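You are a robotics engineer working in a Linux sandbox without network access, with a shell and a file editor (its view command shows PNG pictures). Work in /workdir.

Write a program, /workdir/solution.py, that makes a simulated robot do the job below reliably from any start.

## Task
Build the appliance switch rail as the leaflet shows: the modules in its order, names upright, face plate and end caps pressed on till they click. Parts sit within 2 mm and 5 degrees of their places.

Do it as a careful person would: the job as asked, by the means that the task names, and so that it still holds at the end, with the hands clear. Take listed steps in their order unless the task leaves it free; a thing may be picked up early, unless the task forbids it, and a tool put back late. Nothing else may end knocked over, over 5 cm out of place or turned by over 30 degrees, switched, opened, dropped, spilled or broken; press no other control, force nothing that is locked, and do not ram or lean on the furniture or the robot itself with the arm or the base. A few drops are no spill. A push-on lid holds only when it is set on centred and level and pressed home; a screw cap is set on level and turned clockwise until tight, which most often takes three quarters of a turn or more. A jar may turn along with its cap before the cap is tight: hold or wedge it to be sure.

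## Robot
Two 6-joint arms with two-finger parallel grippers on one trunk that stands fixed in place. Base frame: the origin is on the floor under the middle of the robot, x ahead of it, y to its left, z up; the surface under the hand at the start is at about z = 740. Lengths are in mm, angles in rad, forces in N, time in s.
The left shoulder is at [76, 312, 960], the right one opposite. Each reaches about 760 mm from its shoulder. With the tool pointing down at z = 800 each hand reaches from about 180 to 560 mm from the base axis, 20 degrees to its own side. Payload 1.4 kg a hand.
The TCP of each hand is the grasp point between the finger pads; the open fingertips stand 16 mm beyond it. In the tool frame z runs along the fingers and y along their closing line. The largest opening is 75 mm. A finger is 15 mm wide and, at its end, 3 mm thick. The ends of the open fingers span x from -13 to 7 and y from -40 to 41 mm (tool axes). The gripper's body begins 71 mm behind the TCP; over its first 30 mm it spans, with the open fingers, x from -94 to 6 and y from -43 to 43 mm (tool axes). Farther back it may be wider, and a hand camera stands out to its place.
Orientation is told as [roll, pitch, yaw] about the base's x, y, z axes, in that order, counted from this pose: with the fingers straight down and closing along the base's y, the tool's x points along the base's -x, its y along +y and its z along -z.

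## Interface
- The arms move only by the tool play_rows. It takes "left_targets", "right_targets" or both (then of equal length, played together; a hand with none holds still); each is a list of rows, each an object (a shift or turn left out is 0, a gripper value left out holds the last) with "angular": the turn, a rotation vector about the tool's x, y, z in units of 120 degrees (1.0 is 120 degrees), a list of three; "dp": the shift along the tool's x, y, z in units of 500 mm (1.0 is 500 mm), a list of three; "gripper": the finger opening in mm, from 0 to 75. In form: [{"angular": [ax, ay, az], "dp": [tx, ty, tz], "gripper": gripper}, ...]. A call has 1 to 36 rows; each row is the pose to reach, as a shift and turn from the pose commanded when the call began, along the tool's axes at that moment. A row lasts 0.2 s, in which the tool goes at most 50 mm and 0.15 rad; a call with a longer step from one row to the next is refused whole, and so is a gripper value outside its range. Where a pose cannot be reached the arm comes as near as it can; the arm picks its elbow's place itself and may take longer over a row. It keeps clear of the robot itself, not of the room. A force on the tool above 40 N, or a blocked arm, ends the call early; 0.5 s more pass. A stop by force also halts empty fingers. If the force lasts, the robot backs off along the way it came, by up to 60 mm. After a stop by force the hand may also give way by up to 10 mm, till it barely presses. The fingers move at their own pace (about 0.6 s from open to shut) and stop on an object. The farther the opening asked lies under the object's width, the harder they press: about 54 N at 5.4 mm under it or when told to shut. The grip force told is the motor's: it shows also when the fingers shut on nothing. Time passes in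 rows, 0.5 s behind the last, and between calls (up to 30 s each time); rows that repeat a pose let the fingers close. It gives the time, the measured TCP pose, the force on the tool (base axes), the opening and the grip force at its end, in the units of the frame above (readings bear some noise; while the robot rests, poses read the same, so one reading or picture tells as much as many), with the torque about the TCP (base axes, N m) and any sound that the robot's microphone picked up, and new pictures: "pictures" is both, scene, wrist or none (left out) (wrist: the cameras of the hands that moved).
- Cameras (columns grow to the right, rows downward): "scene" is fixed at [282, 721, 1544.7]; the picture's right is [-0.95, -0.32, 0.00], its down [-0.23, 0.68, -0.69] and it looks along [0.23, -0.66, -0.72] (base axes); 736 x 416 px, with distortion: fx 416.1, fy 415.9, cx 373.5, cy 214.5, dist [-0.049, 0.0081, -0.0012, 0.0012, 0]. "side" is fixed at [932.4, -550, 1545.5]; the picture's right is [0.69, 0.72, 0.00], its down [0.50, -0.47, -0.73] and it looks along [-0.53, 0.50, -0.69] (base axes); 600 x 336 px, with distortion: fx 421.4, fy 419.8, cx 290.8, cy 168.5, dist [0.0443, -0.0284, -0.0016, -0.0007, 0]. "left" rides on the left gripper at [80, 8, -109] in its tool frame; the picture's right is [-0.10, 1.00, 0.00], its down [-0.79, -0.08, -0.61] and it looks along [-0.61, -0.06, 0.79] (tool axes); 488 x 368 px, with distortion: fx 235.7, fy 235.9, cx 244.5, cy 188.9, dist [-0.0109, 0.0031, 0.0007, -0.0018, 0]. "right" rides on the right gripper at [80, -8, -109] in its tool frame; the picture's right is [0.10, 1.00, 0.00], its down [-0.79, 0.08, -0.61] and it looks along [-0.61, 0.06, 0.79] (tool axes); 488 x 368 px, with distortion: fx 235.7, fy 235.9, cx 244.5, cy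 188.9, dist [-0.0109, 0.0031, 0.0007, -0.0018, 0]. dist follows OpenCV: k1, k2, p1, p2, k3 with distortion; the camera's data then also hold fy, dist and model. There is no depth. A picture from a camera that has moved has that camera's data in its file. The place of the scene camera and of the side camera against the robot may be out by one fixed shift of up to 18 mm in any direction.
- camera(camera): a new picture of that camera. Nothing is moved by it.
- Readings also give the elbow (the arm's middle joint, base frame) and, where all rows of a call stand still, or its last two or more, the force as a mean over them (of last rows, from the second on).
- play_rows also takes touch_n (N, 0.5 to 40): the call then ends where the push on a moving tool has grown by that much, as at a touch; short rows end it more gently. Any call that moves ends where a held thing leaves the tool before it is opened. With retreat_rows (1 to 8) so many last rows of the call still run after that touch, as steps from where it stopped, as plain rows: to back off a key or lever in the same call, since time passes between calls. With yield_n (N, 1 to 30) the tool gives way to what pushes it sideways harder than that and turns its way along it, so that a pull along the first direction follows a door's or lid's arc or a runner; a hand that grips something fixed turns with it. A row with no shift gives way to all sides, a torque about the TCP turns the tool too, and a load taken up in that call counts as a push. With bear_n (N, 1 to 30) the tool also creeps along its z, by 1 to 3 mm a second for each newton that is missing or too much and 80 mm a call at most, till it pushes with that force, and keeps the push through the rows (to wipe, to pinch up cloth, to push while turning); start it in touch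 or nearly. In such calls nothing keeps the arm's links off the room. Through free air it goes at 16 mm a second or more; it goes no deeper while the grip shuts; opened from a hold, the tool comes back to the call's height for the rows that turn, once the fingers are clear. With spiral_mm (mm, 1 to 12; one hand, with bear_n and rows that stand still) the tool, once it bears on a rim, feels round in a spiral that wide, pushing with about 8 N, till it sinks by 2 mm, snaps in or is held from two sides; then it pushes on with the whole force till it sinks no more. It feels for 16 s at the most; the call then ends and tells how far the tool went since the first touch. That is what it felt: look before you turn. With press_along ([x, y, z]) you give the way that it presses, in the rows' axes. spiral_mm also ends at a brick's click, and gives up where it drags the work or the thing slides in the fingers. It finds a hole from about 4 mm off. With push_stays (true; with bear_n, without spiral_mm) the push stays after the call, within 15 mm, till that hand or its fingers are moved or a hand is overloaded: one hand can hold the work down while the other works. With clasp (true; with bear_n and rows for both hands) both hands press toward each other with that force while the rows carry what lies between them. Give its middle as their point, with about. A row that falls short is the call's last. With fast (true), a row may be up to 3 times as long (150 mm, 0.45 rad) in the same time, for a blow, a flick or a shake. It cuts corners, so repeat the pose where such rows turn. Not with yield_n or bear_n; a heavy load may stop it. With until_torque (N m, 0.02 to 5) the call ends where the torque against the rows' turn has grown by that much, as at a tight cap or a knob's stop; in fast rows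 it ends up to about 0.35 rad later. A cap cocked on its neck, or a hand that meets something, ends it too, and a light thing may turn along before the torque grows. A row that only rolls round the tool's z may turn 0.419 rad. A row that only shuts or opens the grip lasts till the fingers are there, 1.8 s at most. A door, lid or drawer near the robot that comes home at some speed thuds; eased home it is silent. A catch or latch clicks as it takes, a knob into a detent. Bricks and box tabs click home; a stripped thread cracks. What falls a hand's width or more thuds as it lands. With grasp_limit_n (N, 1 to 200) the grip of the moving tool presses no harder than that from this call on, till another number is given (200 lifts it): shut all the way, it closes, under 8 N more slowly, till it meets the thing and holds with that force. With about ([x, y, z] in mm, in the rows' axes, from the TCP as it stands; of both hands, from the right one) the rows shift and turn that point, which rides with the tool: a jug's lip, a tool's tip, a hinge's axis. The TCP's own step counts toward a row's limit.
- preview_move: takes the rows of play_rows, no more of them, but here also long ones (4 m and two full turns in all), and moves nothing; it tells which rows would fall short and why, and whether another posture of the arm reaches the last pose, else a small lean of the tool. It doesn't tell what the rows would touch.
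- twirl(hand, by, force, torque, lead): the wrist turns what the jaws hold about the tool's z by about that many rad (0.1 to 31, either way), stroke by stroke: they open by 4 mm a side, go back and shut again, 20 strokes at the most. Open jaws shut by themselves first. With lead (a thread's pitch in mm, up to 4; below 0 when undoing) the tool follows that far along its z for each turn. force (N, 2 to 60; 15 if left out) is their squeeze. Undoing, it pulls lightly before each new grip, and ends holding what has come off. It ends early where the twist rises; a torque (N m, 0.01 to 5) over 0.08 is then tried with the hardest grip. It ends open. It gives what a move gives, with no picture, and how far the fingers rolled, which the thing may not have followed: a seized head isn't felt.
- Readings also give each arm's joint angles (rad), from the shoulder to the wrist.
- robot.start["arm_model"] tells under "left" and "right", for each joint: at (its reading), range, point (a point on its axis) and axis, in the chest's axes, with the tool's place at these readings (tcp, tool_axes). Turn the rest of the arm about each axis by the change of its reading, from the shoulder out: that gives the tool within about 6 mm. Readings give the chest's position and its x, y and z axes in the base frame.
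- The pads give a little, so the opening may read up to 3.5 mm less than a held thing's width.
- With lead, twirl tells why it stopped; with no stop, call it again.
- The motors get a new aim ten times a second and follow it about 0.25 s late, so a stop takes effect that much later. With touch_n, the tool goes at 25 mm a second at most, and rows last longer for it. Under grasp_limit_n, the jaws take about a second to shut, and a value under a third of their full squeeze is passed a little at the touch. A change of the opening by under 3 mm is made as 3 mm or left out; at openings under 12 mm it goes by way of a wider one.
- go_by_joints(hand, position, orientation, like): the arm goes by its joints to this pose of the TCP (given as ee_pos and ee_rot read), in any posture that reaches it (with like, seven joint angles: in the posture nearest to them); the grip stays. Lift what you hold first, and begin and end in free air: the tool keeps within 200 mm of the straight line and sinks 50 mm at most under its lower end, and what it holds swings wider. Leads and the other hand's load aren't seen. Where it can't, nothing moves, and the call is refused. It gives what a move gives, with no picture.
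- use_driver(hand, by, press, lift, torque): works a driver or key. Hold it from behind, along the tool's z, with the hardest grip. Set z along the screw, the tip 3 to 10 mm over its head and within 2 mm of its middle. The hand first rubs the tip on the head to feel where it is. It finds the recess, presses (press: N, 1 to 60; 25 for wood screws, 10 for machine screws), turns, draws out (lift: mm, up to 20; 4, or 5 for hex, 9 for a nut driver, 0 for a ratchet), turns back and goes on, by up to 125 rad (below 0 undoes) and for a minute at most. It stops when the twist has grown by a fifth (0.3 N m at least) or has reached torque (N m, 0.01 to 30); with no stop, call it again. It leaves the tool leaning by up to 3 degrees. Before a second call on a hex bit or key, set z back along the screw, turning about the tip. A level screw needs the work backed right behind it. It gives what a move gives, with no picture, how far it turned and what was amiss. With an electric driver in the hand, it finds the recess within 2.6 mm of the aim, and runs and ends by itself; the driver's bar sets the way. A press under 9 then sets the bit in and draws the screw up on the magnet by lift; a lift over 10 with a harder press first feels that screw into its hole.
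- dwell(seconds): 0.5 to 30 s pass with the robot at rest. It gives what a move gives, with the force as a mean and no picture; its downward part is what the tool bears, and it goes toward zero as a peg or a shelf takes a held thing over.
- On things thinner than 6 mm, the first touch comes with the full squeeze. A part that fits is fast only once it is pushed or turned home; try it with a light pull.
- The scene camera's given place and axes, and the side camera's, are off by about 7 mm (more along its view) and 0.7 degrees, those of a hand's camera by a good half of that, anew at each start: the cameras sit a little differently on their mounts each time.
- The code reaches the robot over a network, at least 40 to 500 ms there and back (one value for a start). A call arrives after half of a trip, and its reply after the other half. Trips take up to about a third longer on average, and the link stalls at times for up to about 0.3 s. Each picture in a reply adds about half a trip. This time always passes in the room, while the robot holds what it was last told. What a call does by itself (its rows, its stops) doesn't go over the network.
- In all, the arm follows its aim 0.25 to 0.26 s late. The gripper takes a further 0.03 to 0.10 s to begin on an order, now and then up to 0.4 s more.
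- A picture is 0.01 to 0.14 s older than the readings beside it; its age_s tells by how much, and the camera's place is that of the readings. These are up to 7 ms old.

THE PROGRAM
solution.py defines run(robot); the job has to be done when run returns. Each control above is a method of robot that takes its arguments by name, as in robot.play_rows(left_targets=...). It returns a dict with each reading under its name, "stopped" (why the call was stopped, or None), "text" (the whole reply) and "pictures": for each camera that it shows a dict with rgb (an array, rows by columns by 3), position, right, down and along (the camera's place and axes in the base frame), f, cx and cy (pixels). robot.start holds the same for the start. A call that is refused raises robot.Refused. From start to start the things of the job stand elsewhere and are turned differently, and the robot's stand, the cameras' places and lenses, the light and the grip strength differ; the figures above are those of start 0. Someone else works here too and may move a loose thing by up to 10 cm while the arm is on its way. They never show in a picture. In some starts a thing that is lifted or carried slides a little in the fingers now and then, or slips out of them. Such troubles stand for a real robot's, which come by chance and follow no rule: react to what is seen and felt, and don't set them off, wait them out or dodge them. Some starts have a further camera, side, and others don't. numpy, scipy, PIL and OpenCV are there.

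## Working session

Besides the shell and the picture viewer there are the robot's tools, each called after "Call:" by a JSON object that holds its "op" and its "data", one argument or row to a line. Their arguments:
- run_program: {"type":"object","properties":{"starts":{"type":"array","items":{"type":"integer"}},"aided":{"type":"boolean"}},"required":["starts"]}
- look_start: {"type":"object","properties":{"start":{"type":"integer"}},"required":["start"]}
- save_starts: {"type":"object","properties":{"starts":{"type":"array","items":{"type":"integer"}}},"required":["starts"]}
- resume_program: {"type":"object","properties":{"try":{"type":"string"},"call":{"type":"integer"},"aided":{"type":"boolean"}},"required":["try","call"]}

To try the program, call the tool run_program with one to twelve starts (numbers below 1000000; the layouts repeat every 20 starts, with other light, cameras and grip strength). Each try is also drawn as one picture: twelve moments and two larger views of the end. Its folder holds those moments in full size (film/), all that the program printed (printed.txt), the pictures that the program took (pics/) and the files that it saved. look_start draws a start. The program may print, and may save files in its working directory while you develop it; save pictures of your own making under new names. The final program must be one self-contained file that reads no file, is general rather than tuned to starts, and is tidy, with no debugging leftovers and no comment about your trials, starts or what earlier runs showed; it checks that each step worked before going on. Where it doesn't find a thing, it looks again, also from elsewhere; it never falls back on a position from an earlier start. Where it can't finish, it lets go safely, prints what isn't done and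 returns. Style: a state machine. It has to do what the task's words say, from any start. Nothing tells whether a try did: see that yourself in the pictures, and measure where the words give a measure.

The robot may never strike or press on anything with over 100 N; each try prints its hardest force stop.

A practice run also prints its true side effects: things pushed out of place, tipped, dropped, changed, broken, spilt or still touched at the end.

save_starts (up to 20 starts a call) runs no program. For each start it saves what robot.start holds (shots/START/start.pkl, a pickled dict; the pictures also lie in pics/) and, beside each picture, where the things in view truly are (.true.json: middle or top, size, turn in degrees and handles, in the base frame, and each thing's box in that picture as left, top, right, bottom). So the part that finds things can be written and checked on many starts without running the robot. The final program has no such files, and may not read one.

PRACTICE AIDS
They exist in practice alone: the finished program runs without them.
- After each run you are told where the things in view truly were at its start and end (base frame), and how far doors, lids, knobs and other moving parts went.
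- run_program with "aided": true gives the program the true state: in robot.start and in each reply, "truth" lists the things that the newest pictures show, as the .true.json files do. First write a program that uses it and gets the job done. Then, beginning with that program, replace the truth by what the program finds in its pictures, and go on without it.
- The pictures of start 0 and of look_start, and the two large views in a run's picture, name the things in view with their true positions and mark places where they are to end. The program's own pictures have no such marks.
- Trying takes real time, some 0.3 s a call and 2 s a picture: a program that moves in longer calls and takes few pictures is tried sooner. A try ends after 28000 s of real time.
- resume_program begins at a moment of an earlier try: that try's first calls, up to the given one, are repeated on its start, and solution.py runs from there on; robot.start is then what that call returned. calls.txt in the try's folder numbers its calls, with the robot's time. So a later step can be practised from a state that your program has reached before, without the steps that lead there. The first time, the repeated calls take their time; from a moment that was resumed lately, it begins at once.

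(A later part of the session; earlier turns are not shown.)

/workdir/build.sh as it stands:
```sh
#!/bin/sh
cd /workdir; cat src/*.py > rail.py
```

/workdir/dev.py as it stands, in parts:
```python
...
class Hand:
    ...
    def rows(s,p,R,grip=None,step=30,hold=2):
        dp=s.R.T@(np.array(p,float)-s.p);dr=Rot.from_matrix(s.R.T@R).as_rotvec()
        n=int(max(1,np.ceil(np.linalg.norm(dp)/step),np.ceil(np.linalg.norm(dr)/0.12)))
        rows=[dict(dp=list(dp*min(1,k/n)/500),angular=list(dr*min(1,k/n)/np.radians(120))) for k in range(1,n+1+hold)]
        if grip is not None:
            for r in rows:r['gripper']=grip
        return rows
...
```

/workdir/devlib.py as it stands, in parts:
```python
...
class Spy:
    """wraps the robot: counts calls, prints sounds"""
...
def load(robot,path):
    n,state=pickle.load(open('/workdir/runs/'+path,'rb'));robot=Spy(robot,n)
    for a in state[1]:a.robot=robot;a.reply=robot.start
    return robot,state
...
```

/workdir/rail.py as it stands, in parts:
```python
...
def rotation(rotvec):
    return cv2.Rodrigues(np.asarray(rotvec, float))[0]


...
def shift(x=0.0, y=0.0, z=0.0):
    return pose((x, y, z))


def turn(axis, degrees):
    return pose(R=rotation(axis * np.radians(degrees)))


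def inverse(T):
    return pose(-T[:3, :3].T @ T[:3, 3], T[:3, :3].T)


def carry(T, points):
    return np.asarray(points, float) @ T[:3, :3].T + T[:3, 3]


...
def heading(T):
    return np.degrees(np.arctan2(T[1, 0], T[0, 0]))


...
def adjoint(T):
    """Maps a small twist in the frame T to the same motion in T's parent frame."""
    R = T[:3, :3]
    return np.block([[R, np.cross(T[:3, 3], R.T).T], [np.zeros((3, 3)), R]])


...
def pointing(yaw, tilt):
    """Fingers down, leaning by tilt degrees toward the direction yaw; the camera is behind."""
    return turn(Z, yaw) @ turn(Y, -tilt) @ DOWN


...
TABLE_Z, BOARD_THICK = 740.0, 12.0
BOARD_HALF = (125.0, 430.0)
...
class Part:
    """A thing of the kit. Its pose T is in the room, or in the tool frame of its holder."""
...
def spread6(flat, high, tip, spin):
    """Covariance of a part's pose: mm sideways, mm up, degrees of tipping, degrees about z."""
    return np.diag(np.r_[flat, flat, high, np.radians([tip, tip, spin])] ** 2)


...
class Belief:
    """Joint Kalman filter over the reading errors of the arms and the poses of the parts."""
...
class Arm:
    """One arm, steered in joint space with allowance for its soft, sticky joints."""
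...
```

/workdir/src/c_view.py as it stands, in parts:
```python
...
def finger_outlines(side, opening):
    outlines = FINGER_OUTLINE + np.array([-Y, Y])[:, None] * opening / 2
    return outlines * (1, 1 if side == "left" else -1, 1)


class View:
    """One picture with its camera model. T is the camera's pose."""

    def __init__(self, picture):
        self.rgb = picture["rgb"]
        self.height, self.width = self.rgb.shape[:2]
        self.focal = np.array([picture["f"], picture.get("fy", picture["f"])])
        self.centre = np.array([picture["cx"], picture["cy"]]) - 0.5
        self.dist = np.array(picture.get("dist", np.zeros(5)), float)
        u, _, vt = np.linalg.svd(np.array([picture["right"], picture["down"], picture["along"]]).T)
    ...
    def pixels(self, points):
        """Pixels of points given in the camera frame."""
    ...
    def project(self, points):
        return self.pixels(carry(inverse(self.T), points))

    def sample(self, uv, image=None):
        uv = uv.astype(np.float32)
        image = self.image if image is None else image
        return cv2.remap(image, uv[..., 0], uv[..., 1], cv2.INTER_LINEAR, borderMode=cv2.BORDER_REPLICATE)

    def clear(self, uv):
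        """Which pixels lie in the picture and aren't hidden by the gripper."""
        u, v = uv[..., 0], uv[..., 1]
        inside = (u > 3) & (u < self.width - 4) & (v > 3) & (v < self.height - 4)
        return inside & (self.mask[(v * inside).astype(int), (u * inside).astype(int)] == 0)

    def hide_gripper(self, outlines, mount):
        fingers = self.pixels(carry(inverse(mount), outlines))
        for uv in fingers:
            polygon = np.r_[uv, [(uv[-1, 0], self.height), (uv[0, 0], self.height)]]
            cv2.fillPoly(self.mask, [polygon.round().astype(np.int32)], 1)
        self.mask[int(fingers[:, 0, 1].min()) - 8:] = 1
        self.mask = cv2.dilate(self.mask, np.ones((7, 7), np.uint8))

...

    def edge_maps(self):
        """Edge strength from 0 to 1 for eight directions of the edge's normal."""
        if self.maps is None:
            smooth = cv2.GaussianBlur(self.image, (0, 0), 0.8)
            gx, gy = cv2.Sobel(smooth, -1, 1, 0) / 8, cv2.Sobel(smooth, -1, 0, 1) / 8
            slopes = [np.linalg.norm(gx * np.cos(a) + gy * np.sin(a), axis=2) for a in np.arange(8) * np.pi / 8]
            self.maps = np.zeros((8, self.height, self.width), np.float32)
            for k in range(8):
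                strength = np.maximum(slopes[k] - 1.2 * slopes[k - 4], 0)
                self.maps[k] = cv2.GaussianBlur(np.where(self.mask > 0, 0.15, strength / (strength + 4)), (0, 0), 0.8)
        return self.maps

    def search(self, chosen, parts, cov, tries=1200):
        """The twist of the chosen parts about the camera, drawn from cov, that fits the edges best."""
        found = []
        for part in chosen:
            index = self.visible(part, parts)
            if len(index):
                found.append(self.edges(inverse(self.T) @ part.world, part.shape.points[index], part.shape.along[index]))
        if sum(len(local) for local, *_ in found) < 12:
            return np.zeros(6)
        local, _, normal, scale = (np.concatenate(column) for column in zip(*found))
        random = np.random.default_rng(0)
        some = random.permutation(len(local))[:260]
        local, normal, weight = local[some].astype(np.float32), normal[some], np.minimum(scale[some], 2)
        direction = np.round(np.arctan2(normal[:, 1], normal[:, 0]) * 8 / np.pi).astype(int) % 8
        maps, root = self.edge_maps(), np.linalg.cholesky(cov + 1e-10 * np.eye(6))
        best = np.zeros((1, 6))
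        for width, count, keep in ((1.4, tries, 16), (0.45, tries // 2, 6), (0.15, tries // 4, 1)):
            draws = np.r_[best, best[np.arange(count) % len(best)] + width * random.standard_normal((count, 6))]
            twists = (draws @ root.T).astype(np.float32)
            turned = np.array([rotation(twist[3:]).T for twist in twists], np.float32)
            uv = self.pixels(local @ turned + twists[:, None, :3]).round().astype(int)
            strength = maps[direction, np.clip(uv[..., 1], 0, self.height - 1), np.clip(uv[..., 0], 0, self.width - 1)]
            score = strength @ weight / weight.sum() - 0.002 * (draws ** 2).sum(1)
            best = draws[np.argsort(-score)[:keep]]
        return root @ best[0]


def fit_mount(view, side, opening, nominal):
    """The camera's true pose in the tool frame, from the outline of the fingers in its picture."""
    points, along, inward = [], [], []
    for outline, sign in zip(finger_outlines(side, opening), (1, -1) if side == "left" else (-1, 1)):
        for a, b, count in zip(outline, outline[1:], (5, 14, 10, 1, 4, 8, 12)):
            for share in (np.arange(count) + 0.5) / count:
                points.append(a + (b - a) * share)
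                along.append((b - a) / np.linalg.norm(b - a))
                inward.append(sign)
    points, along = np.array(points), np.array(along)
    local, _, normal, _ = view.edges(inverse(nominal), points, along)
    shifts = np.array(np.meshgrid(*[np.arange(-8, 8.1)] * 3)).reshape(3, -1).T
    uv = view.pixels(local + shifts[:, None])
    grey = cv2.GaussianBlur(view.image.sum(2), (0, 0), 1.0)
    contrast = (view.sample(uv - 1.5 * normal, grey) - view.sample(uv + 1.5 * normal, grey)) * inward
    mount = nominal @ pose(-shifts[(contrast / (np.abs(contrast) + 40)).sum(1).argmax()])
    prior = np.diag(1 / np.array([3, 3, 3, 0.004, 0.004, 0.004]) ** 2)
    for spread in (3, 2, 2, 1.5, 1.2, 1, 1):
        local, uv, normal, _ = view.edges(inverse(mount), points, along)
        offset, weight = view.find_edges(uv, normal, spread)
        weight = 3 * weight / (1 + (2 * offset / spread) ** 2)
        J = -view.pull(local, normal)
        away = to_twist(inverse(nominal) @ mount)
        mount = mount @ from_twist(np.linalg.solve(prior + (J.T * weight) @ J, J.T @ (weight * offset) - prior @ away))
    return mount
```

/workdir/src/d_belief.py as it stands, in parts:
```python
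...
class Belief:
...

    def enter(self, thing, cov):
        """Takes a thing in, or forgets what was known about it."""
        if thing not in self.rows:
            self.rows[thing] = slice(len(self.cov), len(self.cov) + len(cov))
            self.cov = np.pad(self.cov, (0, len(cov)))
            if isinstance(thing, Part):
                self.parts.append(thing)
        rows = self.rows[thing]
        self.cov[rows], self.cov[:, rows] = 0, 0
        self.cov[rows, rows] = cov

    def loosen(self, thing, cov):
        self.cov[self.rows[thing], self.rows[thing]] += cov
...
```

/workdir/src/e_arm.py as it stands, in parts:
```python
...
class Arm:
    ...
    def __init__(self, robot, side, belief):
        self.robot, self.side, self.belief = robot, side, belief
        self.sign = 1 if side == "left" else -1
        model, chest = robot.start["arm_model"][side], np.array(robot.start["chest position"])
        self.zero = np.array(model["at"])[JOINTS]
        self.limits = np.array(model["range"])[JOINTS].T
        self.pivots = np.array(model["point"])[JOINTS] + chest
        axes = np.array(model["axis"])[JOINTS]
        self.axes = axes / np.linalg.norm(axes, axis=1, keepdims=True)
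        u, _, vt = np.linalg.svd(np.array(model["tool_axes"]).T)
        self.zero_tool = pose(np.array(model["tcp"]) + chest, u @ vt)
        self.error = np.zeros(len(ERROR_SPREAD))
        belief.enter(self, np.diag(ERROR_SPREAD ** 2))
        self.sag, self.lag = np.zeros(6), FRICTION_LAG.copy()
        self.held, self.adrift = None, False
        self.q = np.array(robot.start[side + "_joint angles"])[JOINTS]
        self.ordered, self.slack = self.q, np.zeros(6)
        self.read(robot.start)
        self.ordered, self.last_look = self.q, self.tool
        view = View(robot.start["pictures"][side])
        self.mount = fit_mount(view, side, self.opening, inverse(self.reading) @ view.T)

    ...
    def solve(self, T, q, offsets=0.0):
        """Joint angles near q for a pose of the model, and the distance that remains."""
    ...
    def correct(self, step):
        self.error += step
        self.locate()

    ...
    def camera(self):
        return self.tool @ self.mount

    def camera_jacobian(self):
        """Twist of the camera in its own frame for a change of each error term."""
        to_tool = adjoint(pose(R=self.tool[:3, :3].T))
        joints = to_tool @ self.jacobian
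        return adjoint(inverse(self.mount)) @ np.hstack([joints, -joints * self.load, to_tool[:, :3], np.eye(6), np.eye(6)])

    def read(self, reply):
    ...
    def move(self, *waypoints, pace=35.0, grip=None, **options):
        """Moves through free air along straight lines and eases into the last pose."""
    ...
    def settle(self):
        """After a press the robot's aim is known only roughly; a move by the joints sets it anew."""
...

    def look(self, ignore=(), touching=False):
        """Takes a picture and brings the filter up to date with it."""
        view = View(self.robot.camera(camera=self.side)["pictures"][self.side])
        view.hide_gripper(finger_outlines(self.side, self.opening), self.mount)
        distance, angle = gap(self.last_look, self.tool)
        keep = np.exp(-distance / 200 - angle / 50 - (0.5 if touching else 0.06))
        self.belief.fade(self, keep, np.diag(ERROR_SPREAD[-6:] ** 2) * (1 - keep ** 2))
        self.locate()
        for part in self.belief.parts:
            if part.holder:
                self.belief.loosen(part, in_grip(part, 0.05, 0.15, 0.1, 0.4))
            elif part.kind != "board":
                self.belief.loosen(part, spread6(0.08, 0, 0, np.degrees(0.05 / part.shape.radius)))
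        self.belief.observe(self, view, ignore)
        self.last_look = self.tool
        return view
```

```bash
cd /workdir; python3 - <<'EOF'
s=open('src/c_view.py').read()
old=s[s.index('        random = np.random.default_rng(0)\n        some'):s.index('def fit_mount')]
new='''        some = np.random.default_rng(0).permutation(len(local))[:260]
        local, weight, direction = local[some], np.minimum(scale[some], 2), direction_of(normal[some])
        maps = self.edge_maps()

        def score(twists):
            return maps[(direction, *self.cells(twisted(twists, local)))] @ weight / weight.sum()

        return climb(score, cov, tries)


'''
s=s.replace(old,new)
s=s.replace('''class View:
    """One picture''','''def twisted(twists, points):
    """The points moved by each of the twists."""
    turned = np.array([rotation(twist[3:]).T for twist in twists], np.float32)
    return points.astype(np.float32) @ turned + twists[:, None, :3].astype(np.float32)


def climb(score, cov, tries):
    """The twist of the best score, from ever narrower random draws with the covariance cov."""
    random, root = np.random.default_rng(0), np.linalg.cholesky(cov + 1e-10 * np.eye(6))
    best = np.zeros((1, 6))
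    for width, count, keep in ((1.4, tries, 16), (0.45, tries // 2, 6), (0.15, tries // 4, 1)):
        draws = np.r_[best, best[np.arange(count) % len(best)] + width * random.standard_normal((count, 6))]
        best = draws[np.argsort(0.002 * (draws ** 2).sum(1) - score(draws @ root.T))[:keep]]
    return root @ best[0]


def direction_of(normal):
    return np.round(np.arctan2(normal[:, 1], normal[:, 0]) * 8 / np.pi).astype(int) % 8


def edge_strengths(image):
    """Edge strength from 0 to 1 for eight directions of the edge's normal."""
    smooth = cv2.GaussianBlur(image, (0, 0), 0.8)
    gx, gy = cv2.Sobel(smooth, -1, 1, 0) / 8, cv2.Sobel(smooth, -1, 0, 1) / 8
    slopes = np.array([np.linalg.norm(gx * np.cos(a) + gy * np.sin(a), axis=2) for a in np.arange(8) * np.pi / 8], np.float32)
    strengths = np.maximum(slopes - 1.2 * np.roll(slopes, 4, 0), 0)
    return strengths / (strengths + 4)


def hsv(rgb):
    """Hue in degrees, saturation and value from 0 to 1."""
    rgb = np.asarray(rgb, np.float32)
    return np.moveaxis(cv2.cvtColor(rgb.reshape(1, -1, 3) / 255, cv2.COLOR_RGB2HSV).reshape(rgb.shape), -1, 0)


class View:
    """One picture''')
old=s[s.index('    def edge_maps(self):'):s.index('    def search(self')]
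new='''    def edge_maps(self):
        if self.maps is None:
            self.maps = np.array([cv2.GaussianBlur(np.where(self.mask > 0, np.float32(0.15), strength), (0, 0), 0.8)
                                  for strength in edge_strengths(self.image)])
        return self.maps

    def wood(self):
        """How much each pixel looks like the board's wood, from 0 to 1."""
        hue, saturation, _ = hsv(cv2.GaussianBlur(self.rgb, (0, 0), 1.0))
        return np.clip((saturation - 0.2) / 0.12, 0, 1) * np.clip((14 - np.abs(hue - 29)) / 5, 0, 1)

    def flatten(self, T, half, step, image):
        """An image as it lies on the xy plane of T, rows along x, and which of its cells are in view."""
        xs, ys = (np.arange(-h, h + 1e-6, step) for h in half)
        uv = self.project(carry(T, np.stack(np.broadcast_arrays(xs[:, None], ys[None], 0.0), -1)))
        return self.sample(uv, image), self.clear(uv)

'''
s=s.replace(old,new)
s=s.replace('''    def sample(self, uv, image=None):''','''    def cells(self, points):
        """Rows and columns of the pixels nearest to points given in the camera frame."""
        uv = self.pixels(points).round().astype(int)
        return np.clip(uv[..., 1], 0, self.height - 1), np.clip(uv[..., 0], 0, self.width - 1)

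    def sample(self, uv, image=None):''')
open('src/c_view.py','w').write(s)
s=open('src/d_belief.py').read()
s=s.replace('''    def enter(self, thing, cov):
        """Takes a thing in, or forgets what was known about it."""''','''    def enter(self, thing, cov, base=None):
        """Takes a thing in, or forgets what was known about it. With base, cov counts from that part."""''')
s=s.replace('''        self.cov[rows, rows] = cov

    def loosen''','''        if base is not None:
            M = adjoint(inverse(thing.T) @ base.T)
            self.cov[rows] = M @ self.cov[self.rows[base]]
            self.cov[:, rows] = self.cov[:, self.rows[base]] @ M.T
        self.cov[rows, rows] += cov

    def loosen''')
open('src/d_belief.py','w').write(s)
s=open('src/e_arm.py').read()
s=s.replace("self.held, self.adrift = None, False","self.held, self.adrift = None, True")
s=s.replace('''    def look(self, ignore=(), touching=False):
        """Takes a picture and brings the filter up to date with it."""
        view = View(self.robot.camera(camera=self.side)["pictures"][self.side])
        view.hide_gripper(finger_outlines(self.side, self.opening), self.mount)
''','''    def snap(self):
        view = View(self.robot.camera(camera=self.side)["pictures"][self.side])
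        view.hide_gripper(finger_outlines(self.side, self.opening), self.mount)
        view.T = self.camera
        return view

    def look(self, ignore=(), touching=False, view=None):
        """Takes a picture and brings the filter up to date with it."""
        view = view or self.snap()
''')
open('src/e_arm.py','w').write(s)
EOF
mv src/f_hand.py src/h_hand.py
cat > src/f_find.py <<'EOF'
# --------------------------------------------------------------------------- finding things

BOARD_Z = TABLE_Z + BOARD_THICK


def find_board(view):
    """The board's pose from a fixed camera, and how well its outline fits, from 0 to 1."""
    step, half, band = 5.0, (500.0, 800.0), 20.0
    best = 0.0, None
    wood = view.wood()
    xs, ys = (np.abs(np.arange(-h - band, h + band + 1, step)) - h for h in BOARD_HALF)
    beyond = np.maximum(xs[:, None], ys[None])
    inner, outer = (beyond < 0) & (beyond >= -band), beyond > 0
    template = (inner / inner.sum() - outer / outer.sum()).astype(np.float32)
    for yaw in np.arange(-90, 90, 1.0):
        plane = shift(500, 0, BOARD_Z) @ turn(Z, yaw)
        flat, shown = view.flatten(plane, half, step, wood)
        _, fit, _, (column, row) = cv2.minMaxLoc(cv2.matchTemplate(flat * shown, template, cv2.TM_CCORR))
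        if fit > best[0]:
            best = fit, plane @ shift(*(np.array([row, column]) * step + BOARD_HALF + band - half))
    return best


def lock_on_board(arm, view, board):
    """Corrects the filter roughly, so that the board's outline lies where the wood ends in the picture."""
    shape, belief = board.shape, arm.belief
    M = inverse(view.T) @ board.T
    outward = shape.normals[:, 1]
    near = ((inverse(M)[:3, 3] - shape.points) * outward).sum(1) > 0
    inner, outer = carry(M, shape.points - 5 * outward), carry(M, shape.points + 5 * outward - np.outer(near, BOARD_THICK * Z))
    wood = np.where(view.mask > 0, 0.4, cv2.GaussianBlur(view.wood(), (0, 0), 1.5))
    wood[[0, -1]] = wood[:, [0, -1]] = 0.4
    ahead = inner[:, 2] > 60

    def score(twists):
        return (wood[view.cells(twisted(twists, inner[ahead][::2]))] - wood[view.cells(twisted(twists, outer[ahead][::2]))]).mean(1)

    J = np.zeros((6, len(belief.cov)))
    J[:, belief.rows[arm]], J[:, belief.rows[board]] = -arm.camera_jacobian(), adjoint(M)
    cov = J @ belief.cov @ J.T
    twist = climb(score, cov, 8000)
    gain = belief.cov @ J.T @ np.linalg.inv(cov + np.diag([4.0] * 3 + [0.01] * 3) ** 2)
    belief.correct(belief.cov @ J.T @ np.linalg.solve(cov + 1e-10 * np.eye(6), twist))
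    belief.cov -= gain @ J @ belief.cov
    view.T = arm.camera
    return score(twist[None])[0]


EOF
./build.sh
cat > t4.py <<'EOF'
from devlib import *
for i in range(20):
    s=pickle.load(open(f'shots/{i}/start.pkl','rb'))
    out=[];t=time.time()
    for c in('scene','side'):
        fit,T=find_board(View(s['pictures'][c]));out+=[round(fit,2),T[:2,3]-(568,45),round(heading(T),1)]
    print(i,*out,round(time.time()-t,1))
EOF
python3 t4.py
```

```text
0 0.8 [16.4 -8.5] 1.0 0.55 [-7.3 -6.1] -1.0 2.1
1 0.58 [7.9 8.7] -1.0 0.75 [ 2. 15.] 0.0 2.3
2 0.74 [ 2.7 -6.2] -1.0 0.81 [-3.  0.] 0.0 2.3
3 0.7 [22.  5.] 0.0 0.65 [ 16.5 -13.5] 1.0 2.2
4 0.64 [ -3.5 -13.9] 1.0 0.65 [-13.   0.] 0.0 2.5
5 0.79 [-8. -5.] 0.0 0.63 [-3. 10.] 0.0 2.2
6 0.57 [-8.6 -9. ] 1.0 0.79 [-3. 10.] 0.0 2.3
7 0.79 [ 2. 20.] 0.0 0.6 [7. 5.] 0.0 2.4
8 0.54 [-8. 10.] 0.0 0.79 [-3.  5.] 0.0 2.5
9 0.68 [-3. 15.] 0.0 0.7 [ 2. -5.] 0.0 2.6
10 0.71 [-12.2  -1. ] -1.0 0.64 [-8.  0.] 0.0 2.6
11 0.68 [12.  5.] 0.0 0.8 [2. 0.] 0.0 2.5
12 0.55 [-13.  15.] 0.0 0.75 [7.9 3.7] -1.0 2.5
13 0.67 [-13.   5.] 0.0 0.59 [ 7.8 -1.3] -1.0 2.8
14 0.7 [ 21.5 -18.4] 1.0 0.58 [7. 0.] 0.0 2.5
15 0.56 [-3. -5.] 0.0 0.63 [12. -5.] 0.0 2.3
16 0.87 [ -3. -10.] 0.0 0.67 [-8. 10.] 0.0 2.4
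17 0.69 [ 1.  11.2] 1.0 0.58 [ 7. 10.] 0.0 2.3
18 0.62 [ 7. 15.] 0.0 0.74 [ 2.8 -1.2] -1.0 2.4
19 0.68 [12. 15.] 0.0 0.6 [2. 0.] 0.0 2.3
```

```bash
cd /workdir; cat > solution.py <<'EOF'
import sys;sys.path.insert(0,'/workdir')
from devlib import *
def run(robot):
    robot=Spy(robot);B=Belief();L,R=A=[Arm(robot,s,B) for s in('left','right')]
    fit,T=find_board(View(robot.start['pictures']['scene']))
    board=Part('board','board',T);B.enter(board,spread6(14,.5,.05,1.2))
    log=[]
    def look(arm,tag):
        view=arm.snap();f=lock_on_board(arm,view,board) if tag!='leaf' else 0
        arm.look(view=view);print(tag,'lock',round(f,2),'board',board.T[:3,3],round(heading(board.T),2),'sag',arm.sag*1000)
        log.append((tag,arm.side,view.rgb,view.focal,view.centre,view.dist,view.mask,view.T.copy(),board.T.copy()))
    for arm in A:
        arm.settle()
        arm.move(board.T@shift(-95,arm.sign*260,230)@pointing(0,10));look(arm,'end')
    for arm in A:
        arm.move(board.T@shift(-70,arm.sign*50,220)@pointing(0,15));look(arm,'mid')
        for y in(110,30):
            try:
                arm.move(board.T@shift(100,arm.sign*y,130)@pointing(0,55));look(arm,'leaf')
            except Trouble as e: print(e)
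        arm.move(board.T@shift(-70,arm.sign*100,200)@pointing(0,15),board.T@shift(-70,arm.sign*300,170)@pointing(0,10));look(arm,'low')
    pickle.dump(log,open('log.pkl','wb'))
EOF
```

```text
(no output)
```

Call:
{"op": "run_program", "data": {
  "starts": [20,23,25,27,29,30,32,33,34,36,38,39]
}}

```text
start 20: the program crashed; ended at 21 s after 14 calls; force stops 0; side effects: none; picture: runs/016_start20/film.png
truly, at the start (base frame, mm): module grid middle [571.0, 45.0, 768.0], turned -90.0 degrees; red hob module middle [493.0, -225.0, 774.0], turned -90.0 degrees; white fuse module middle [493.0, 250.0, 774.0], turned -90.0 degrees; blue fridge module middle [568.0, 415.0, 774.0], turned -90.0 degrees; white fuse module middle [493.0, 380.0, 774.0], turned -90.0 degrees; yellow hood module middle [493.0, 315.0, 774.0], turned -90.0 degrees; white fuse module middle [568.0, -325.0, 774.0], turned -90.0 degrees; green washer module middle [493.0, -160.0, 774.0], turned -90.0 degrees; white fuse module middle [493.0, -290.0, 774.0], turned -90.0 degrees; face plate middle [656.0, 45.0, 767.0], turned -90.0 degrees; end cap middle [493.0, 445.0, 766.0], turned -90.0 degrees; end cap middle [493.0, -355.0, 766.0], turned -90.0 degrees; aluminium trough middle [484.0, 56.0, 769.0], turned -90.0 degrees; switch kit board middle [568.0, 45.0, 751.0], turned -90.0 degrees
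truly, at the end (base frame, mm): module grid middle [571.0, 45.0, 768.0], turned -90.0 degrees; red hob module middle [493.0, -225.0, 774.0], turned -90.0 degrees; white fuse module middle [493.0, 250.0, 774.0], turned -90.0 degrees; blue fridge module middle [568.0, 415.0, 774.0], turned -90.0 degrees; white fuse module middle [493.0, 380.0, 774.0], turned -90.0 degrees; yellow hood module middle [493.0, 315.0, 774.0], turned -90.0 degrees; white fuse module middle [568.0, -325.0, 774.0], turned -90.0 degrees; green washer module middle [493.0, -160.0, 774.0], turned -90.0 degrees; white fuse module middle [493.0, -290.0, 774.0], turned -90.0 degrees; face plate middle [656.0, 45.0, 767.0], turned -90.0 degrees; end cap middle [493.0, 445.0, 766.0], turned -90.0 degrees; end cap middle [493.0, -355.0, 766.0], turned -90.0 degrees; aluminium trough middle [484.0, 56.0, 769.0], turned -90.0 degrees; switch kit board middle [568.0, 45.0, 751.0], turned -90.0 degrees; switch rail leaflet middle [826.0, 117.0, 873.0], turned -91.0 degrees; laser bracket middle [873.0, -310.0, 1041.0], slid to -0.0 (shut 0.0, open 160.0)
truly, parts that move: laser bracket slides from 0 (shut) to 160 (open) mm: -0 at the start, -0 to -0 on the way, -0 at the end
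look 3 left corr [ 0.1 -0.2 -0.9  0.4 -0.3  0.5] board:215/0.90 cpu 0.1
end lock 0.49 board [555.2  52.3 752. ] 0.37 sag [ 0.1 -6.   6.1 -4.3  0.   0.9]
look 6 right corr [ 1.1  1.1 -0.8  0.4 -0.3  0.1] board:225/0.90 cpu 0.1
end lock 0.49 board [550.9  49.7 751.9] 0.0 sag [ 0.3 -1.4 -1.  -1.   0.   2.4]
look 8 left corr [-3.4 -0.6  3.2  0.3 -0.   0.3] board:155/0.75 cpu 0.1
mid lock 0.32 board [554.8  45.4 752. ] 0.54 sag [-1.3 -6.   8.4 -6.7 -1.4 -0.9]
look 10 left corr [-1.1  2.7  0.1 -0.3 -0.   0.6] board:26/0.81 cpu 0.1
leaf lock 0 board [555.3  45.9 752. ] 0.25 sag [-0.6 -3.2  1.3 -7.8 -1.6 -0.6]
look 12 left corr [-0.9  1.5 -0.6 -0.1 -0.1 -0.1]  cpu 0.1
leaf lock 0 board [554.7  46.3 751.9] 0.2 sag [ 0.  -2.2  0.3 -6.5 -0.3 -0.6]
look 14 left corr [ 0.9  0.4 -1.9 -0.1 -0.4  0.1] board:167/0.84 cpu 0.1
low lock 0.37 board [558.9  46.4 751.9] -0.3 sag [-0.9 -0.4 -5.  -1.7 -0.5  0.7]
Traceback (most recent call last):
  File "solution.py", line 16, in run
    arm.move(board.T@shift(-70,arm.sign*50,220)@pointing(0,15));look(arm,'mid')
    ~~~~~~~~^^^^^^^^^^^^^^^^^^^^^^^^^^^^^^^^^^^^^^^^^^^^^^^^^^^
  File "/workdir/rail.py", line 786, in move
    self.follow(poses, grip=grip, **options)
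    ~~~~~~~~~~~^^^^^^^^^^^^^^^^^^^^^^^^^^^^^
  File "/workdir/rail.py", line 760, in follow
    previous, links = links, self.joints_for(T, links)
                             ~~~~~~~~~~~~~~~^^^^^^^^^^
  File "/workdir/rail.py", line 677, in joints_for
    raise OutOfReach(f"the {self.side} hand can't reach {T[:3, 3].round()}")
rail.OutOfReach: the right hand can't reach [483. -37. 976.]

start 23: the program crashed; ended at 22 s after 14 calls; force stops 0; side effects: none; picture: runs/016_start23/film.png
truly, at the start (base frame, mm): module grid middle [571.0, 45.0, 768.0], turned -90.0 degrees; red hob module middle [493.0, -225.0, 774.0], turned -90.0 degrees; white fuse module middle [493.0, 250.0, 774.0], turned -90.0 degrees; blue fridge module middle [568.0, 415.0, 774.0], turned -90.0 degrees; white fuse module middle [493.0, 380.0, 774.0], turned -90.0 degrees; yellow hood module middle [493.0, 315.0, 774.0], turned -90.0 degrees; white fuse module middle [568.0, -325.0, 774.0], turned -90.0 degrees; green washer module middle [493.0, -160.0, 774.0], turned -90.0 degrees; white fuse module middle [493.0, -290.0, 774.0], turned -90.0 degrees; face plate middle [656.0, 45.0, 767.0], turned -90.0 degrees; end cap middle [493.0, 445.0, 766.0], turned -90.0 degrees; end cap middle [493.0, -355.0, 766.0], turned -90.0 degrees; aluminium trough middle [484.0, 56.0, 769.0], turned -90.0 degrees; switch kit board middle [568.0, 45.0, 751.0], turned -90.0 degrees
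truly, at the end (base frame, mm): module grid middle [571.0, 45.0, 768.0], turned -90.0 degrees; red hob module middle [493.0, -225.0, 774.0], turned -90.0 degrees; white fuse module middle [493.0, 250.0, 774.0], turned -90.0 degrees; blue fridge module middle [568.0, 415.0, 774.0], turned -90.0 degrees; white fuse module middle [493.0, 380.0, 774.0], turned -90.0 degrees; yellow hood module middle [493.0, 315.0, 774.0], turned -90.0 degrees; white fuse module middle [568.0, -325.0, 774.0], turned -90.0 degrees; green washer module middle [493.0, -160.0, 774.0], turned -90.0 degrees; white fuse module middle [493.0, -290.0, 774.0], turned -90.0 degrees; face plate middle [656.0, 45.0, 767.0], turned -90.0 degrees; end cap middle [493.0, 445.0, 766.0], turned -90.0 degrees; end cap middle [493.0, -355.0, 766.0], turned -90.0 degrees; aluminium trough middle [484.0, 56.0, 769.0], turned -90.0 degrees; switch kit board middle [568.0, 45.0, 751.0], turned -90.0 degrees; laser bracket middle [873.0, -310.0, 1041.0], slid to -0.0 (shut 0.0, open 160.0); switch rail leaflet middle [845.0, 82.0, 873.0], turned -95.0 degrees
truly, parts that move: laser bracket slides from 0 (shut) to 160 (open) mm: -0 at the start, -0 to -0 on the way, -0 at the end
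look 3 left corr [-0.5 -0.2  0.8  0.4  0.1  0.6] board:187/0.88 cpu 0.1
end lock 0.43 board [561.9  53.4 752. ] -1.03 sag [-1.  -1.4 -0.1 -1.9  0.5 -1.1]
look 6 right corr [ 0.7 -1.7  1.3 -0.4 -0.  -0.7] board:213/0.88 cpu 0.1
end lock 0.46 board [562.5  42.7 752. ] -1.09 sag [ 1.  -3.3  2.1 -2.5 -0.9  1.1]
look 8 left corr [-0.4  0.8  1.7 -0.2  0.1  0.2] board:155/0.87 cpu 0.1
mid lock 0.29 board [562.4  38.2 752. ] 0.04 sag [-0.9 -2.5  2.5 -4.7  0.1 -2.6]
look 10 left corr [16.1  2.3 -7.5  0.  -0.1  0. ] board:50/0.28 cpu 0.1
leaf lock 0 board [561.4  38.4 752. ] 0.04 sag [-0.2 -2.  -3.2 -2.6  0.1 -0.6]
look 12 left corr [-0.6  0.3 -0.1 -0.  -0.  -0. ]  cpu 0.0
leaf lock 0 board [561.   38.5 752. ] 0.05 sag [ 0.1 -0.2 -4.7 -0.3  0.1  0.4]
look 14 left corr [-1.5  1.2  0.9 -0.  -0.1  0.3] board:146/0.91 cpu 0.1
low lock 0.32 board [562.1  36.9 752. ] -0.17 sag [-0.3 -0.8 -5.4  2.5  0.7  1.5]
Traceback (most recent call last):
  File "solution.py", line 16, in run
    arm.move(board.T@shift(-70,arm.sign*50,220)@pointing(0,15));look(arm,'mid')
    ~~~~~~~~^^^^^^^^^^^^^^^^^^^^^^^^^^^^^^^^^^^^^^^^^^^^^^^^^^^
  File "/workdir/rail.py", line 786, in move
    self.follow(poses, grip=grip, **options)
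    ~~~~~~~~~~~^^^^^^^^^^^^^^^^^^^^^^^^^^^^^
  File "/workdir/rail.py", line 760, in follow
    previous, links = links, self.joints_for(T, links)
                             ~~~~~~~~~~~~~~~^^^^^^^^^^
  File "/workdir/rail.py", line 677, in joints_for
    raise OutOfReach(f"the {self.side} hand can't reach {T[:3, 3].round()}")
rail.OutOfReach: the right hand can't reach [481. -75. 980.]

start 25: the program crashed; ended at 24 s after 14 calls; force stops 0; side effects: none; picture: runs/016_start25/film.png
truly, at the start (base frame, mm): module grid middle [571.0, 45.0, 768.0], turned -90.0 degrees; red hob module middle [493.0, -225.0, 774.0], turned -90.0 degrees; white fuse module middle [493.0, 250.0, 774.0], turned -90.0 degrees; blue fridge module middle [568.0, 415.0, 774.0], turned -90.0 degrees; white fuse module middle [493.0, 380.0, 774.0], turned -90.0 degrees; yellow hood module middle [493.0, 315.0, 774.0], turned -90.0 degrees; white fuse module middle [568.0, -325.0, 774.0], turned -90.0 degrees; green washer module middle [493.0, -160.0, 774.0], turned -90.0 degrees; white fuse module middle [493.0, -290.0, 774.0], turned -90.0 degrees; face plate middle [656.0, 45.0, 767.0], turned -90.0 degrees; end cap middle [493.0, 445.0, 766.0], turned -90.0 degrees; end cap middle [493.0, -355.0, 766.0], turned -90.0 degrees; aluminium trough middle [484.0, 56.0, 769.0], turned -90.0 degrees; switch kit board middle [568.0, 45.0, 751.0], turned -90.0 degrees
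truly, at the end (base frame, mm): module grid middle [571.0, 45.0, 768.0], turned -90.0 degrees; red hob module middle [493.0, -225.0, 774.0], turned -90.0 degrees; white fuse module middle [493.0, 250.0, 774.0], turned -90.0 degrees; blue fridge module middle [568.0, 415.0, 774.0], turned -90.0 degrees; white fuse module middle [493.0, 380.0, 774.0], turned -90.0 degrees; yellow hood module middle [493.0, 315.0, 774.0], turned -90.0 degrees; white fuse module middle [568.0, -325.0, 774.0], turned -90.0 degrees; green washer module middle [493.0, -160.0, 774.0], turned -90.0 degrees; white fuse module middle [493.0, -290.0, 774.0], turned -90.0 degrees; face plate middle [656.0, 45.0, 767.0], turned -90.0 degrees; end cap middle [493.0, 445.0, 766.0], turned -90.0 degrees; end cap middle [493.0, -355.0, 766.0], turned -90.0 degrees; aluminium trough middle [484.0, 56.0, 769.0], turned -90.0 degrees; switch kit board middle [568.0, 45.0, 751.0], turned -90.0 degrees; laser bracket middle [873.0, -310.0, 1041.0], slid to -0.0 (shut 0.0, open 160.0)
truly, parts that move: laser bracket slides from 0 (shut) to 160 (open) mm: -0 at the start, -0 to -0 on the way, -0 at the end
look 3 left corr [ 0.9 -0.5 -1.6 -0.3 -0.3 -0.3] board:211/0.89 cpu 0.1
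end lock 0.47 board [564.2  46.6 752. ] 0.68 sag [-1.3 -4.6  4.8 -4.3 -0.  -0.3]
look 6 right corr [ 0.8 -1.  -1.9 -0.2 -0.2 -0.1] board:198/0.97 cpu 0.1
end lock 0.43 board [564.2  42.  752. ] 0.55 sag [-0.9 -6.2  8.  -8.   2.4  1. ]
look 8 left corr [-1.1  0.6  0.4  0.  -0.1  0.2] board:146/0.95 cpu 0.1
mid lock 0.3 board [564.7  42.5 752. ] 0.68 sag [ -0.2 -12.6  12.8 -12.3  -0.1  -1.1]
look 10 left corr [-0.2  0.1  0.1  0.   0.  -0.1]  cpu 0.0
leaf lock 0 board [564.7  42.5 752. ] 0.68 sag [ 0.3 -4.9  4.8 -8.5 -2.4 -0.4]
look 12 left corr [13.2  1.3  3.8 -0.3 -0.5  0.1] board:37/0.92 cpu 0.1
leaf lock 0 board [564.6  43.9 751.9] 0.56 sag [ 0.7 -2.8 -0.7 -3.5 -2.  -1.9]
look 14 left corr [ 0.6  1.4 -2.3  0.4 -0.3  0.1] board:166/0.92 cpu 0.1
low lock 0.37 board [565.8  44.4 751.9] 0.51 sag [ 0.3 -4.8  1.  -2.7 -0.1 -1. ]
Traceback (most recent call last):
  File "solution.py", line 16, in run
    arm.move(board.T@shift(-70,arm.sign*50,220)@pointing(0,15));look(arm,'mid')
    ~~~~~~~~^^^^^^^^^^^^^^^^^^^^^^^^^^^^^^^^^^^^^^^^^^^^^^^^^^^
  File "/workdir/rail.py", line 786, in move
    self.follow(poses, grip=grip, **options)
    ~~~~~~~~~~~^^^^^^^^^^^^^^^^^^^^^^^^^^^^^
  File "/workdir/rail.py", line 760, in follow
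    previous, links = links, self.joints_for(T, links)
                             ~~~~~~~~~~~~~~~^^^^^^^^^^
  File "/workdir/rail.py", line 677, in joints_for
    raise OutOfReach(f"the {self.side} hand can't reach {T[:3, 3].round()}")
rail.OutOfReach: the right hand can't reach [ 486. -104.  984.]

start 27: the program crashed; ended at 21 s after 14 calls; force stops 0; side effects: none; picture: runs/016_start27/film.png
truly, at the start (base frame, mm): module grid middle [571.0, 45.0, 768.0], turned -90.0 degrees; red hob module middle [493.0, -225.0, 774.0], turned -90.0 degrees; white fuse module middle [493.0, 250.0, 774.0], turned -90.0 degrees; blue fridge module middle [568.0, 415.0, 774.0], turned -90.0 degrees; white fuse module middle [493.0, 380.0, 774.0], turned -90.0 degrees; yellow hood module middle [493.0, 315.0, 774.0], turned -90.0 degrees; white fuse module middle [568.0, -325.0, 774.0], turned -90.0 degrees; green washer module middle [493.0, -160.0, 774.0], turned -90.0 degrees; white fuse module middle [493.0, -290.0, 774.0], turned -90.0 degrees; face plate middle [656.0, 45.0, 767.0], turned -90.0 degrees; end cap middle [493.0, 445.0, 766.0], turned -90.0 degrees; end cap middle [493.0, -355.0, 766.0], turned -90.0 degrees; aluminium trough middle [484.0, 56.0, 769.0], turned -90.0 degrees; switch kit board middle [568.0, 45.0, 751.0], turned -90.0 degrees
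truly, at the end (base frame, mm): module grid middle [571.0, 45.0, 768.0], turned -90.0 degrees; red hob module middle [493.0, -225.0, 774.0], turned -90.0 degrees; white fuse module middle [493.0, 250.0, 774.0], turned -90.0 degrees; blue fridge module middle [568.0, 415.0, 774.0], turned -90.0 degrees; white fuse module middle [493.0, 380.0, 774.0], turned -90.0 degrees; yellow hood module middle [493.0, 315.0, 774.0], turned -90.0 degrees; white fuse module middle [568.0, -325.0, 774.0], turned -90.0 degrees; green washer module middle [493.0, -160.0, 774.0], turned -90.0 degrees; white fuse module middle [493.0, -290.0, 774.0], turned -90.0 degrees; face plate middle [656.0, 45.0, 767.0], turned -90.0 degrees; end cap middle [493.0, 445.0, 766.0], turned -90.0 degrees; end cap middle [493.0, -355.0, 766.0], turned -90.0 degrees; aluminium trough middle [484.0, 56.0, 769.0], turned -90.0 degrees; switch kit board middle [568.0, 45.0, 751.0], turned -90.0 degrees; laser bracket middle [873.0, -310.0, 1041.0], slid to -0.0 (shut 0.0, open 160.0)
truly, parts that move: laser bracket slides from 0 (shut) to 160 (open) mm: -0 at the start, -0 to -0 on the way, -0 at the end
look 3 left corr [-0.5 -1.  -0.5 -0.4 -0.2 -0.2] board:200/0.96 cpu 0.1
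end lock 0.46 board [567.6  46.4 752. ] 0.82 sag [ 0.3 -4.3  3.2 -2.   2.3  2.3]
look 6 right corr [ 0.3  0.7 -1.1  0.  -0.2  0.1] board:218/0.99 cpu 0.1
end lock 0.47 board [561.   44.3 752. ] -0.03 sag [ 0.2 -3.5  3.4 -2.8  0.  -1.1]
look 8 left corr [-2.   0.6  0.8  0.2 -0.1  0.4] board:145/0.98 cpu 0.1
mid lock 0.28 board [560.3  44.9 752. ] 0.13 sag [ 1.3 -9.  11.2 -8.2  2.7  1.6]
look 10 left corr [-0.8 -0.   0.4  0.   0.  -0.1]  cpu 0.1
leaf lock 0 board [560.7  44.8 752. ] 0.14 sag [  0.7  -6.5   8.4 -10.7   2.7   0.9]
look 12 left corr [ 0.1 -0.1  0.   0.   0.   0. ]  cpu 0.0
leaf lock 0 board [560.7  44.8 752. ] 0.15 sag [ 0.6 -4.1  2.7 -4.4  1.1  0.8]
look 14 left corr [-0.9  0.3  0.9 -0.3 -0.2 -0. ] board:147/0.91 cpu 0.1
low lock 0.33 board [560.8  46.1 752. ] 0.14 sag [ 0.6 -3.3  1.3 -3.9  2.4  0.4]
Traceback (most recent call last):
  File "solution.py", line 16, in run
    arm.move(board.T@shift(-70,arm.sign*50,220)@pointing(0,15));look(arm,'mid')
    ~~~~~~~~^^^^^^^^^^^^^^^^^^^^^^^^^^^^^^^^^^^^^^^^^^^^^^^^^^^
  File "/workdir/rail.py", line 786, in move
    self.follow(poses, grip=grip, **options)
    ~~~~~~~~~~~^^^^^^^^^^^^^^^^^^^^^^^^^^^^^
  File "/workdir/rail.py", line 760, in follow
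    previous, links = links, self.joints_for(T, links)
                             ~~~~~~~~~~~~~~~^^^^^^^^^^
  File "/workdir/rail.py", line 677, in joints_for
    raise OutOfReach(f"the {self.side} hand can't reach {T[:3, 3].round()}")
rail.OutOfReach: the right hand can't reach [485. -65. 975.]

start 29: the program crashed; ended at 8 s after 6 calls; force stops 0; side effects: none; picture: runs/016_start29/film.png
truly, at the start (base frame, mm): module grid middle [571.0, 45.0, 768.0], turned -90.0 degrees; red hob module middle [493.0, -225.0, 774.0], turned -90.0 degrees; white fuse module middle [493.0, 250.0, 774.0], turned -90.0 degrees; blue fridge module middle [568.0, 415.0, 774.0], turned -90.0 degrees; white fuse module middle [493.0, 380.0, 774.0], turned -90.0 degrees; yellow hood module middle [493.0, 315.0, 774.0], turned -90.0 degrees; white fuse module middle [568.0, -325.0, 774.0], turned -90.0 degrees; green washer module middle [493.0, -160.0, 774.0], turned -90.0 degrees; white fuse module middle [493.0, -290.0, 774.0], turned -90.0 degrees; face plate middle [656.0, 45.0, 767.0], turned -90.0 degrees; end cap middle [493.0, 445.0, 766.0], turned -90.0 degrees; end cap middle [493.0, -355.0, 766.0], turned -90.0 degrees; aluminium trough middle [484.0, 56.0, 769.0], turned -90.0 degrees; switch kit board middle [568.0, 45.0, 751.0], turned -90.0 degrees
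truly, at the end (base frame, mm): module grid middle [571.0, 45.0, 768.0], turned -90.0 degrees; red hob module middle [493.0, -225.0, 774.0], turned -90.0 degrees; white fuse module middle [493.0, 250.0, 774.0], turned -90.0 degrees; blue fridge module middle [568.0, 415.0, 774.0], turned -90.0 degrees; white fuse module middle [493.0, 380.0, 774.0], turned -90.0 degrees; yellow hood module middle [493.0, 315.0, 774.0], turned -90.0 degrees; white fuse module middle [568.0, -325.0, 774.0], turned -90.0 degrees; green washer module middle [493.0, -160.0, 774.0], turned -90.0 degrees; white fuse module middle [493.0, -290.0, 774.0], turned -90.0 degrees; face plate middle [656.0, 45.0, 767.0], turned -90.0 degrees; end cap middle [493.0, 445.0, 766.0], turned -90.0 degrees; end cap middle [493.0, -355.0, 766.0], turned -90.0 degrees; aluminium trough middle [484.0, 56.0, 769.0], turned -90.0 degrees; switch kit board middle [568.0, 45.0, 751.0], turned -90.0 degrees; laser bracket middle [873.0, -310.0, 1041.0], slid to -0.0 (shut 0.0, open 160.0)
truly, parts that move: laser bracket slides from 0 (shut) to 160 (open) mm: -0 at the start, -0 to -0 on the way, -0 at the end
look 3 left corr [-1.   0.8  0.1 -0.3 -0.4  0.2] board:169/0.97 cpu 0.1
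end lock 0.4 board [576.   46.6 752. ] 0.56 sag [ 0.8 -4.7  6.1 -8.   2.2  2.2]
look 6 right corr [-0.4  0.   2.2  0.6  0.2  0.4] board:208/0.98 cpu 0.1
end lock 0.45 board [575.1  46.9 752. ] 0.48 sag [ 0.  -2.4  0.9 -2.2  0.  -0.8]
Traceback (most recent call last):
  File "solution.py", line 16, in run
    arm.move(board.T@shift(-70,arm.sign*50,220)@pointing(0,15));look(arm,'mid')
    ~~~~~~~~^^^^^^^^^^^^^^^^^^^^^^^^^^^^^^^^^^^^^^^^^^^^^^^^^^^
  File "/workdir/rail.py", line 786, in move
    self.follow(poses, grip=grip, **options)
    ~~~~~~~~~~~^^^^^^^^^^^^^^^^^^^^^^^^^^^^^
  File "/workdir/rail.py", line 760, in follow
    previous, links = links, self.joints_for(T, links)
                             ~~~~~~~~~~~~~~~^^^^^^^^^^
  File "/workdir/rail.py", line 677, in joints_for
    raise OutOfReach(f"the {self.side} hand can't reach {T[:3, 3].round()}")
rail.OutOfReach: the left hand can't reach [504. 100. 972.]

start 30: the program crashed; ended at 26 s after 14 calls; force stops 0; side effects: none; picture: runs/016_start30/film.png
truly, at the start (base frame, mm): module grid middle [571.0, 45.0, 768.0], turned -90.0 degrees; red hob module middle [493.0, -225.0, 774.0], turned -90.0 degrees; white fuse module middle [493.0, 250.0, 774.0], turned -90.0 degrees; blue fridge module middle [568.0, 415.0, 774.0], turned -90.0 degrees; white fuse module middle [493.0, 380.0, 774.0], turned -90.0 degrees; yellow hood module middle [493.0, 315.0, 774.0], turned -90.0 degrees; white fuse module middle [568.0, -325.0, 774.0], turned -90.0 degrees; green washer module middle [493.0, -160.0, 774.0], turned -90.0 degrees; white fuse module middle [493.0, -290.0, 774.0], turned -90.0 degrees; face plate middle [656.0, 45.0, 767.0], turned -90.0 degrees; end cap middle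 [493.0, 445.0, 766.0], turned -90.0 degrees; end cap middle [493.0, -355.0, 766.0], turned -90.0 degrees; aluminium trough middle [484.0, 56.0, 769.0], turned -90.0 degrees; switch kit board middle [568.0, 45.0, 751.0], turned -90.0 degrees
truly, at the end (base frame, mm): module grid middle [571.0, 45.0, 768.0], turned -90.0 degrees; red hob module middle [493.0, -225.0, 774.0], turned -90.0 degrees; white fuse module middle [493.0, 250.0, 774.0], turned -90.0 degrees; blue fridge module middle [568.0, 415.0, 774.0], turned -90.0 degrees; white fuse module middle [493.0, 380.0, 774.0], turned -90.0 degrees; yellow hood module middle [493.0, 315.0, 774.0], turned -90.0 degrees; white fuse module middle [568.0, -325.0, 774.0], turned -90.0 degrees; green washer module middle [493.0, -160.0, 774.0], turned -90.0 degrees; white fuse module middle [493.0, -290.0, 774.0], turned -90.0 degrees; face plate middle [656.0, 45.0, 767.0], turned -90.0 degrees; end cap middle [493.0, 445.0, 766.0], turned -90.0 degrees; end cap middle [493.0, -355.0, 766.0], turned -90.0 degrees; aluminium trough middle [484.0, 56.0, 769.0], turned -90.0 degrees; switch kit board middle [568.0, 45.0, 751.0], turned -90.0 degrees; laser bracket middle [873.0, -310.0, 1041.0], slid to -0.0 (shut 0.0, open 160.0)
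truly, parts that move: laser bracket slides from 0 (shut) to 160 (open) mm: -0 at the start, -0 to -0 on the way, -0 at the end
look 3 left corr [-1.6  0.3  5.9 -0.3  0.1  0. ] board:220/0.90 cpu 0.1
end lock 0.48 board [557.4  54.7 752. ] 0.57 sag [ 0.2 -6.1  7.6 -7.  -0.1  0.3]
look 6 right corr [ 1.  -0.1 -2.3 -0.2  0.  -0.4] board:214/0.98 cpu 0.1
end lock 0.46 board [559.8  51.7 752. ] 0.99 sag [ 0.3 -4.   3.3 -2.5  1.4 -0.6]
look 8 left corr [ 1.2 -0.3  0.  -0.1  0.1  0. ] board:161/0.80 cpu 0.1
mid lock 0.29 board [561.2  49.2 752. ] 1.55 sag [ 1.2 -4.8  4.4 -3.  -0.6 -0.3]
look 10 left corr [-8.1  1.1  5.3  0.  -0.   0.7] board:24/0.83 cpu 0.1
leaf lock 0 board [562.1  49.7 752. ] 1.16 sag [ 1.5 -3.9 -3.  -2.8 -2.   0.5]
look 12 left corr [-0.6  0.7  0.2 -0.  -0.   0. ] board:16/1.00 cpu 0.1
leaf lock 0 board [561.8  49.8 752. ] 1.1 sag [ 1.7 -3.  -3.2 -1.4 -0.4 -0.2]
look 14 left corr [ 0.4  1.  -0.2  0.4 -0.2  0.2] board:176/0.82 cpu 0.1
low lock 0.36 board [567.3  49.8 751.9] 0.27 sag [ 1.4 -2.7 -2.2 -2.7 -0.4  0.1]
Traceback (most recent call last):
  File "solution.py", line 16, in run
    arm.move(board.T@shift(-70,arm.sign*50,220)@pointing(0,15));look(arm,'mid')
    ~~~~~~~~^^^^^^^^^^^^^^^^^^^^^^^^^^^^^^^^^^^^^^^^^^^^^^^^^^^
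  File "/workdir/rail.py", line 786, in move
    self.follow(poses, grip=grip, **options)
    ~~~~~~~~~~~^^^^^^^^^^^^^^^^^^^^^^^^^^^^^
  File "/workdir/rail.py", line 760, in follow
    previous, links = links, self.joints_for(T, links)
                             ~~~~~~~~~~~~~~~^^^^^^^^^^
  File "/workdir/rail.py", line 677, in joints_for
    raise OutOfReach(f"the {self.side} hand can't reach {T[:3, 3].round()}")
rail.OutOfReach: the right hand can't reach [486. -67. 975.]

start 32: the program crashed; ended at 10 s after 6 calls; force stops 0; side effects: none; picture: runs/016_start32/film.png
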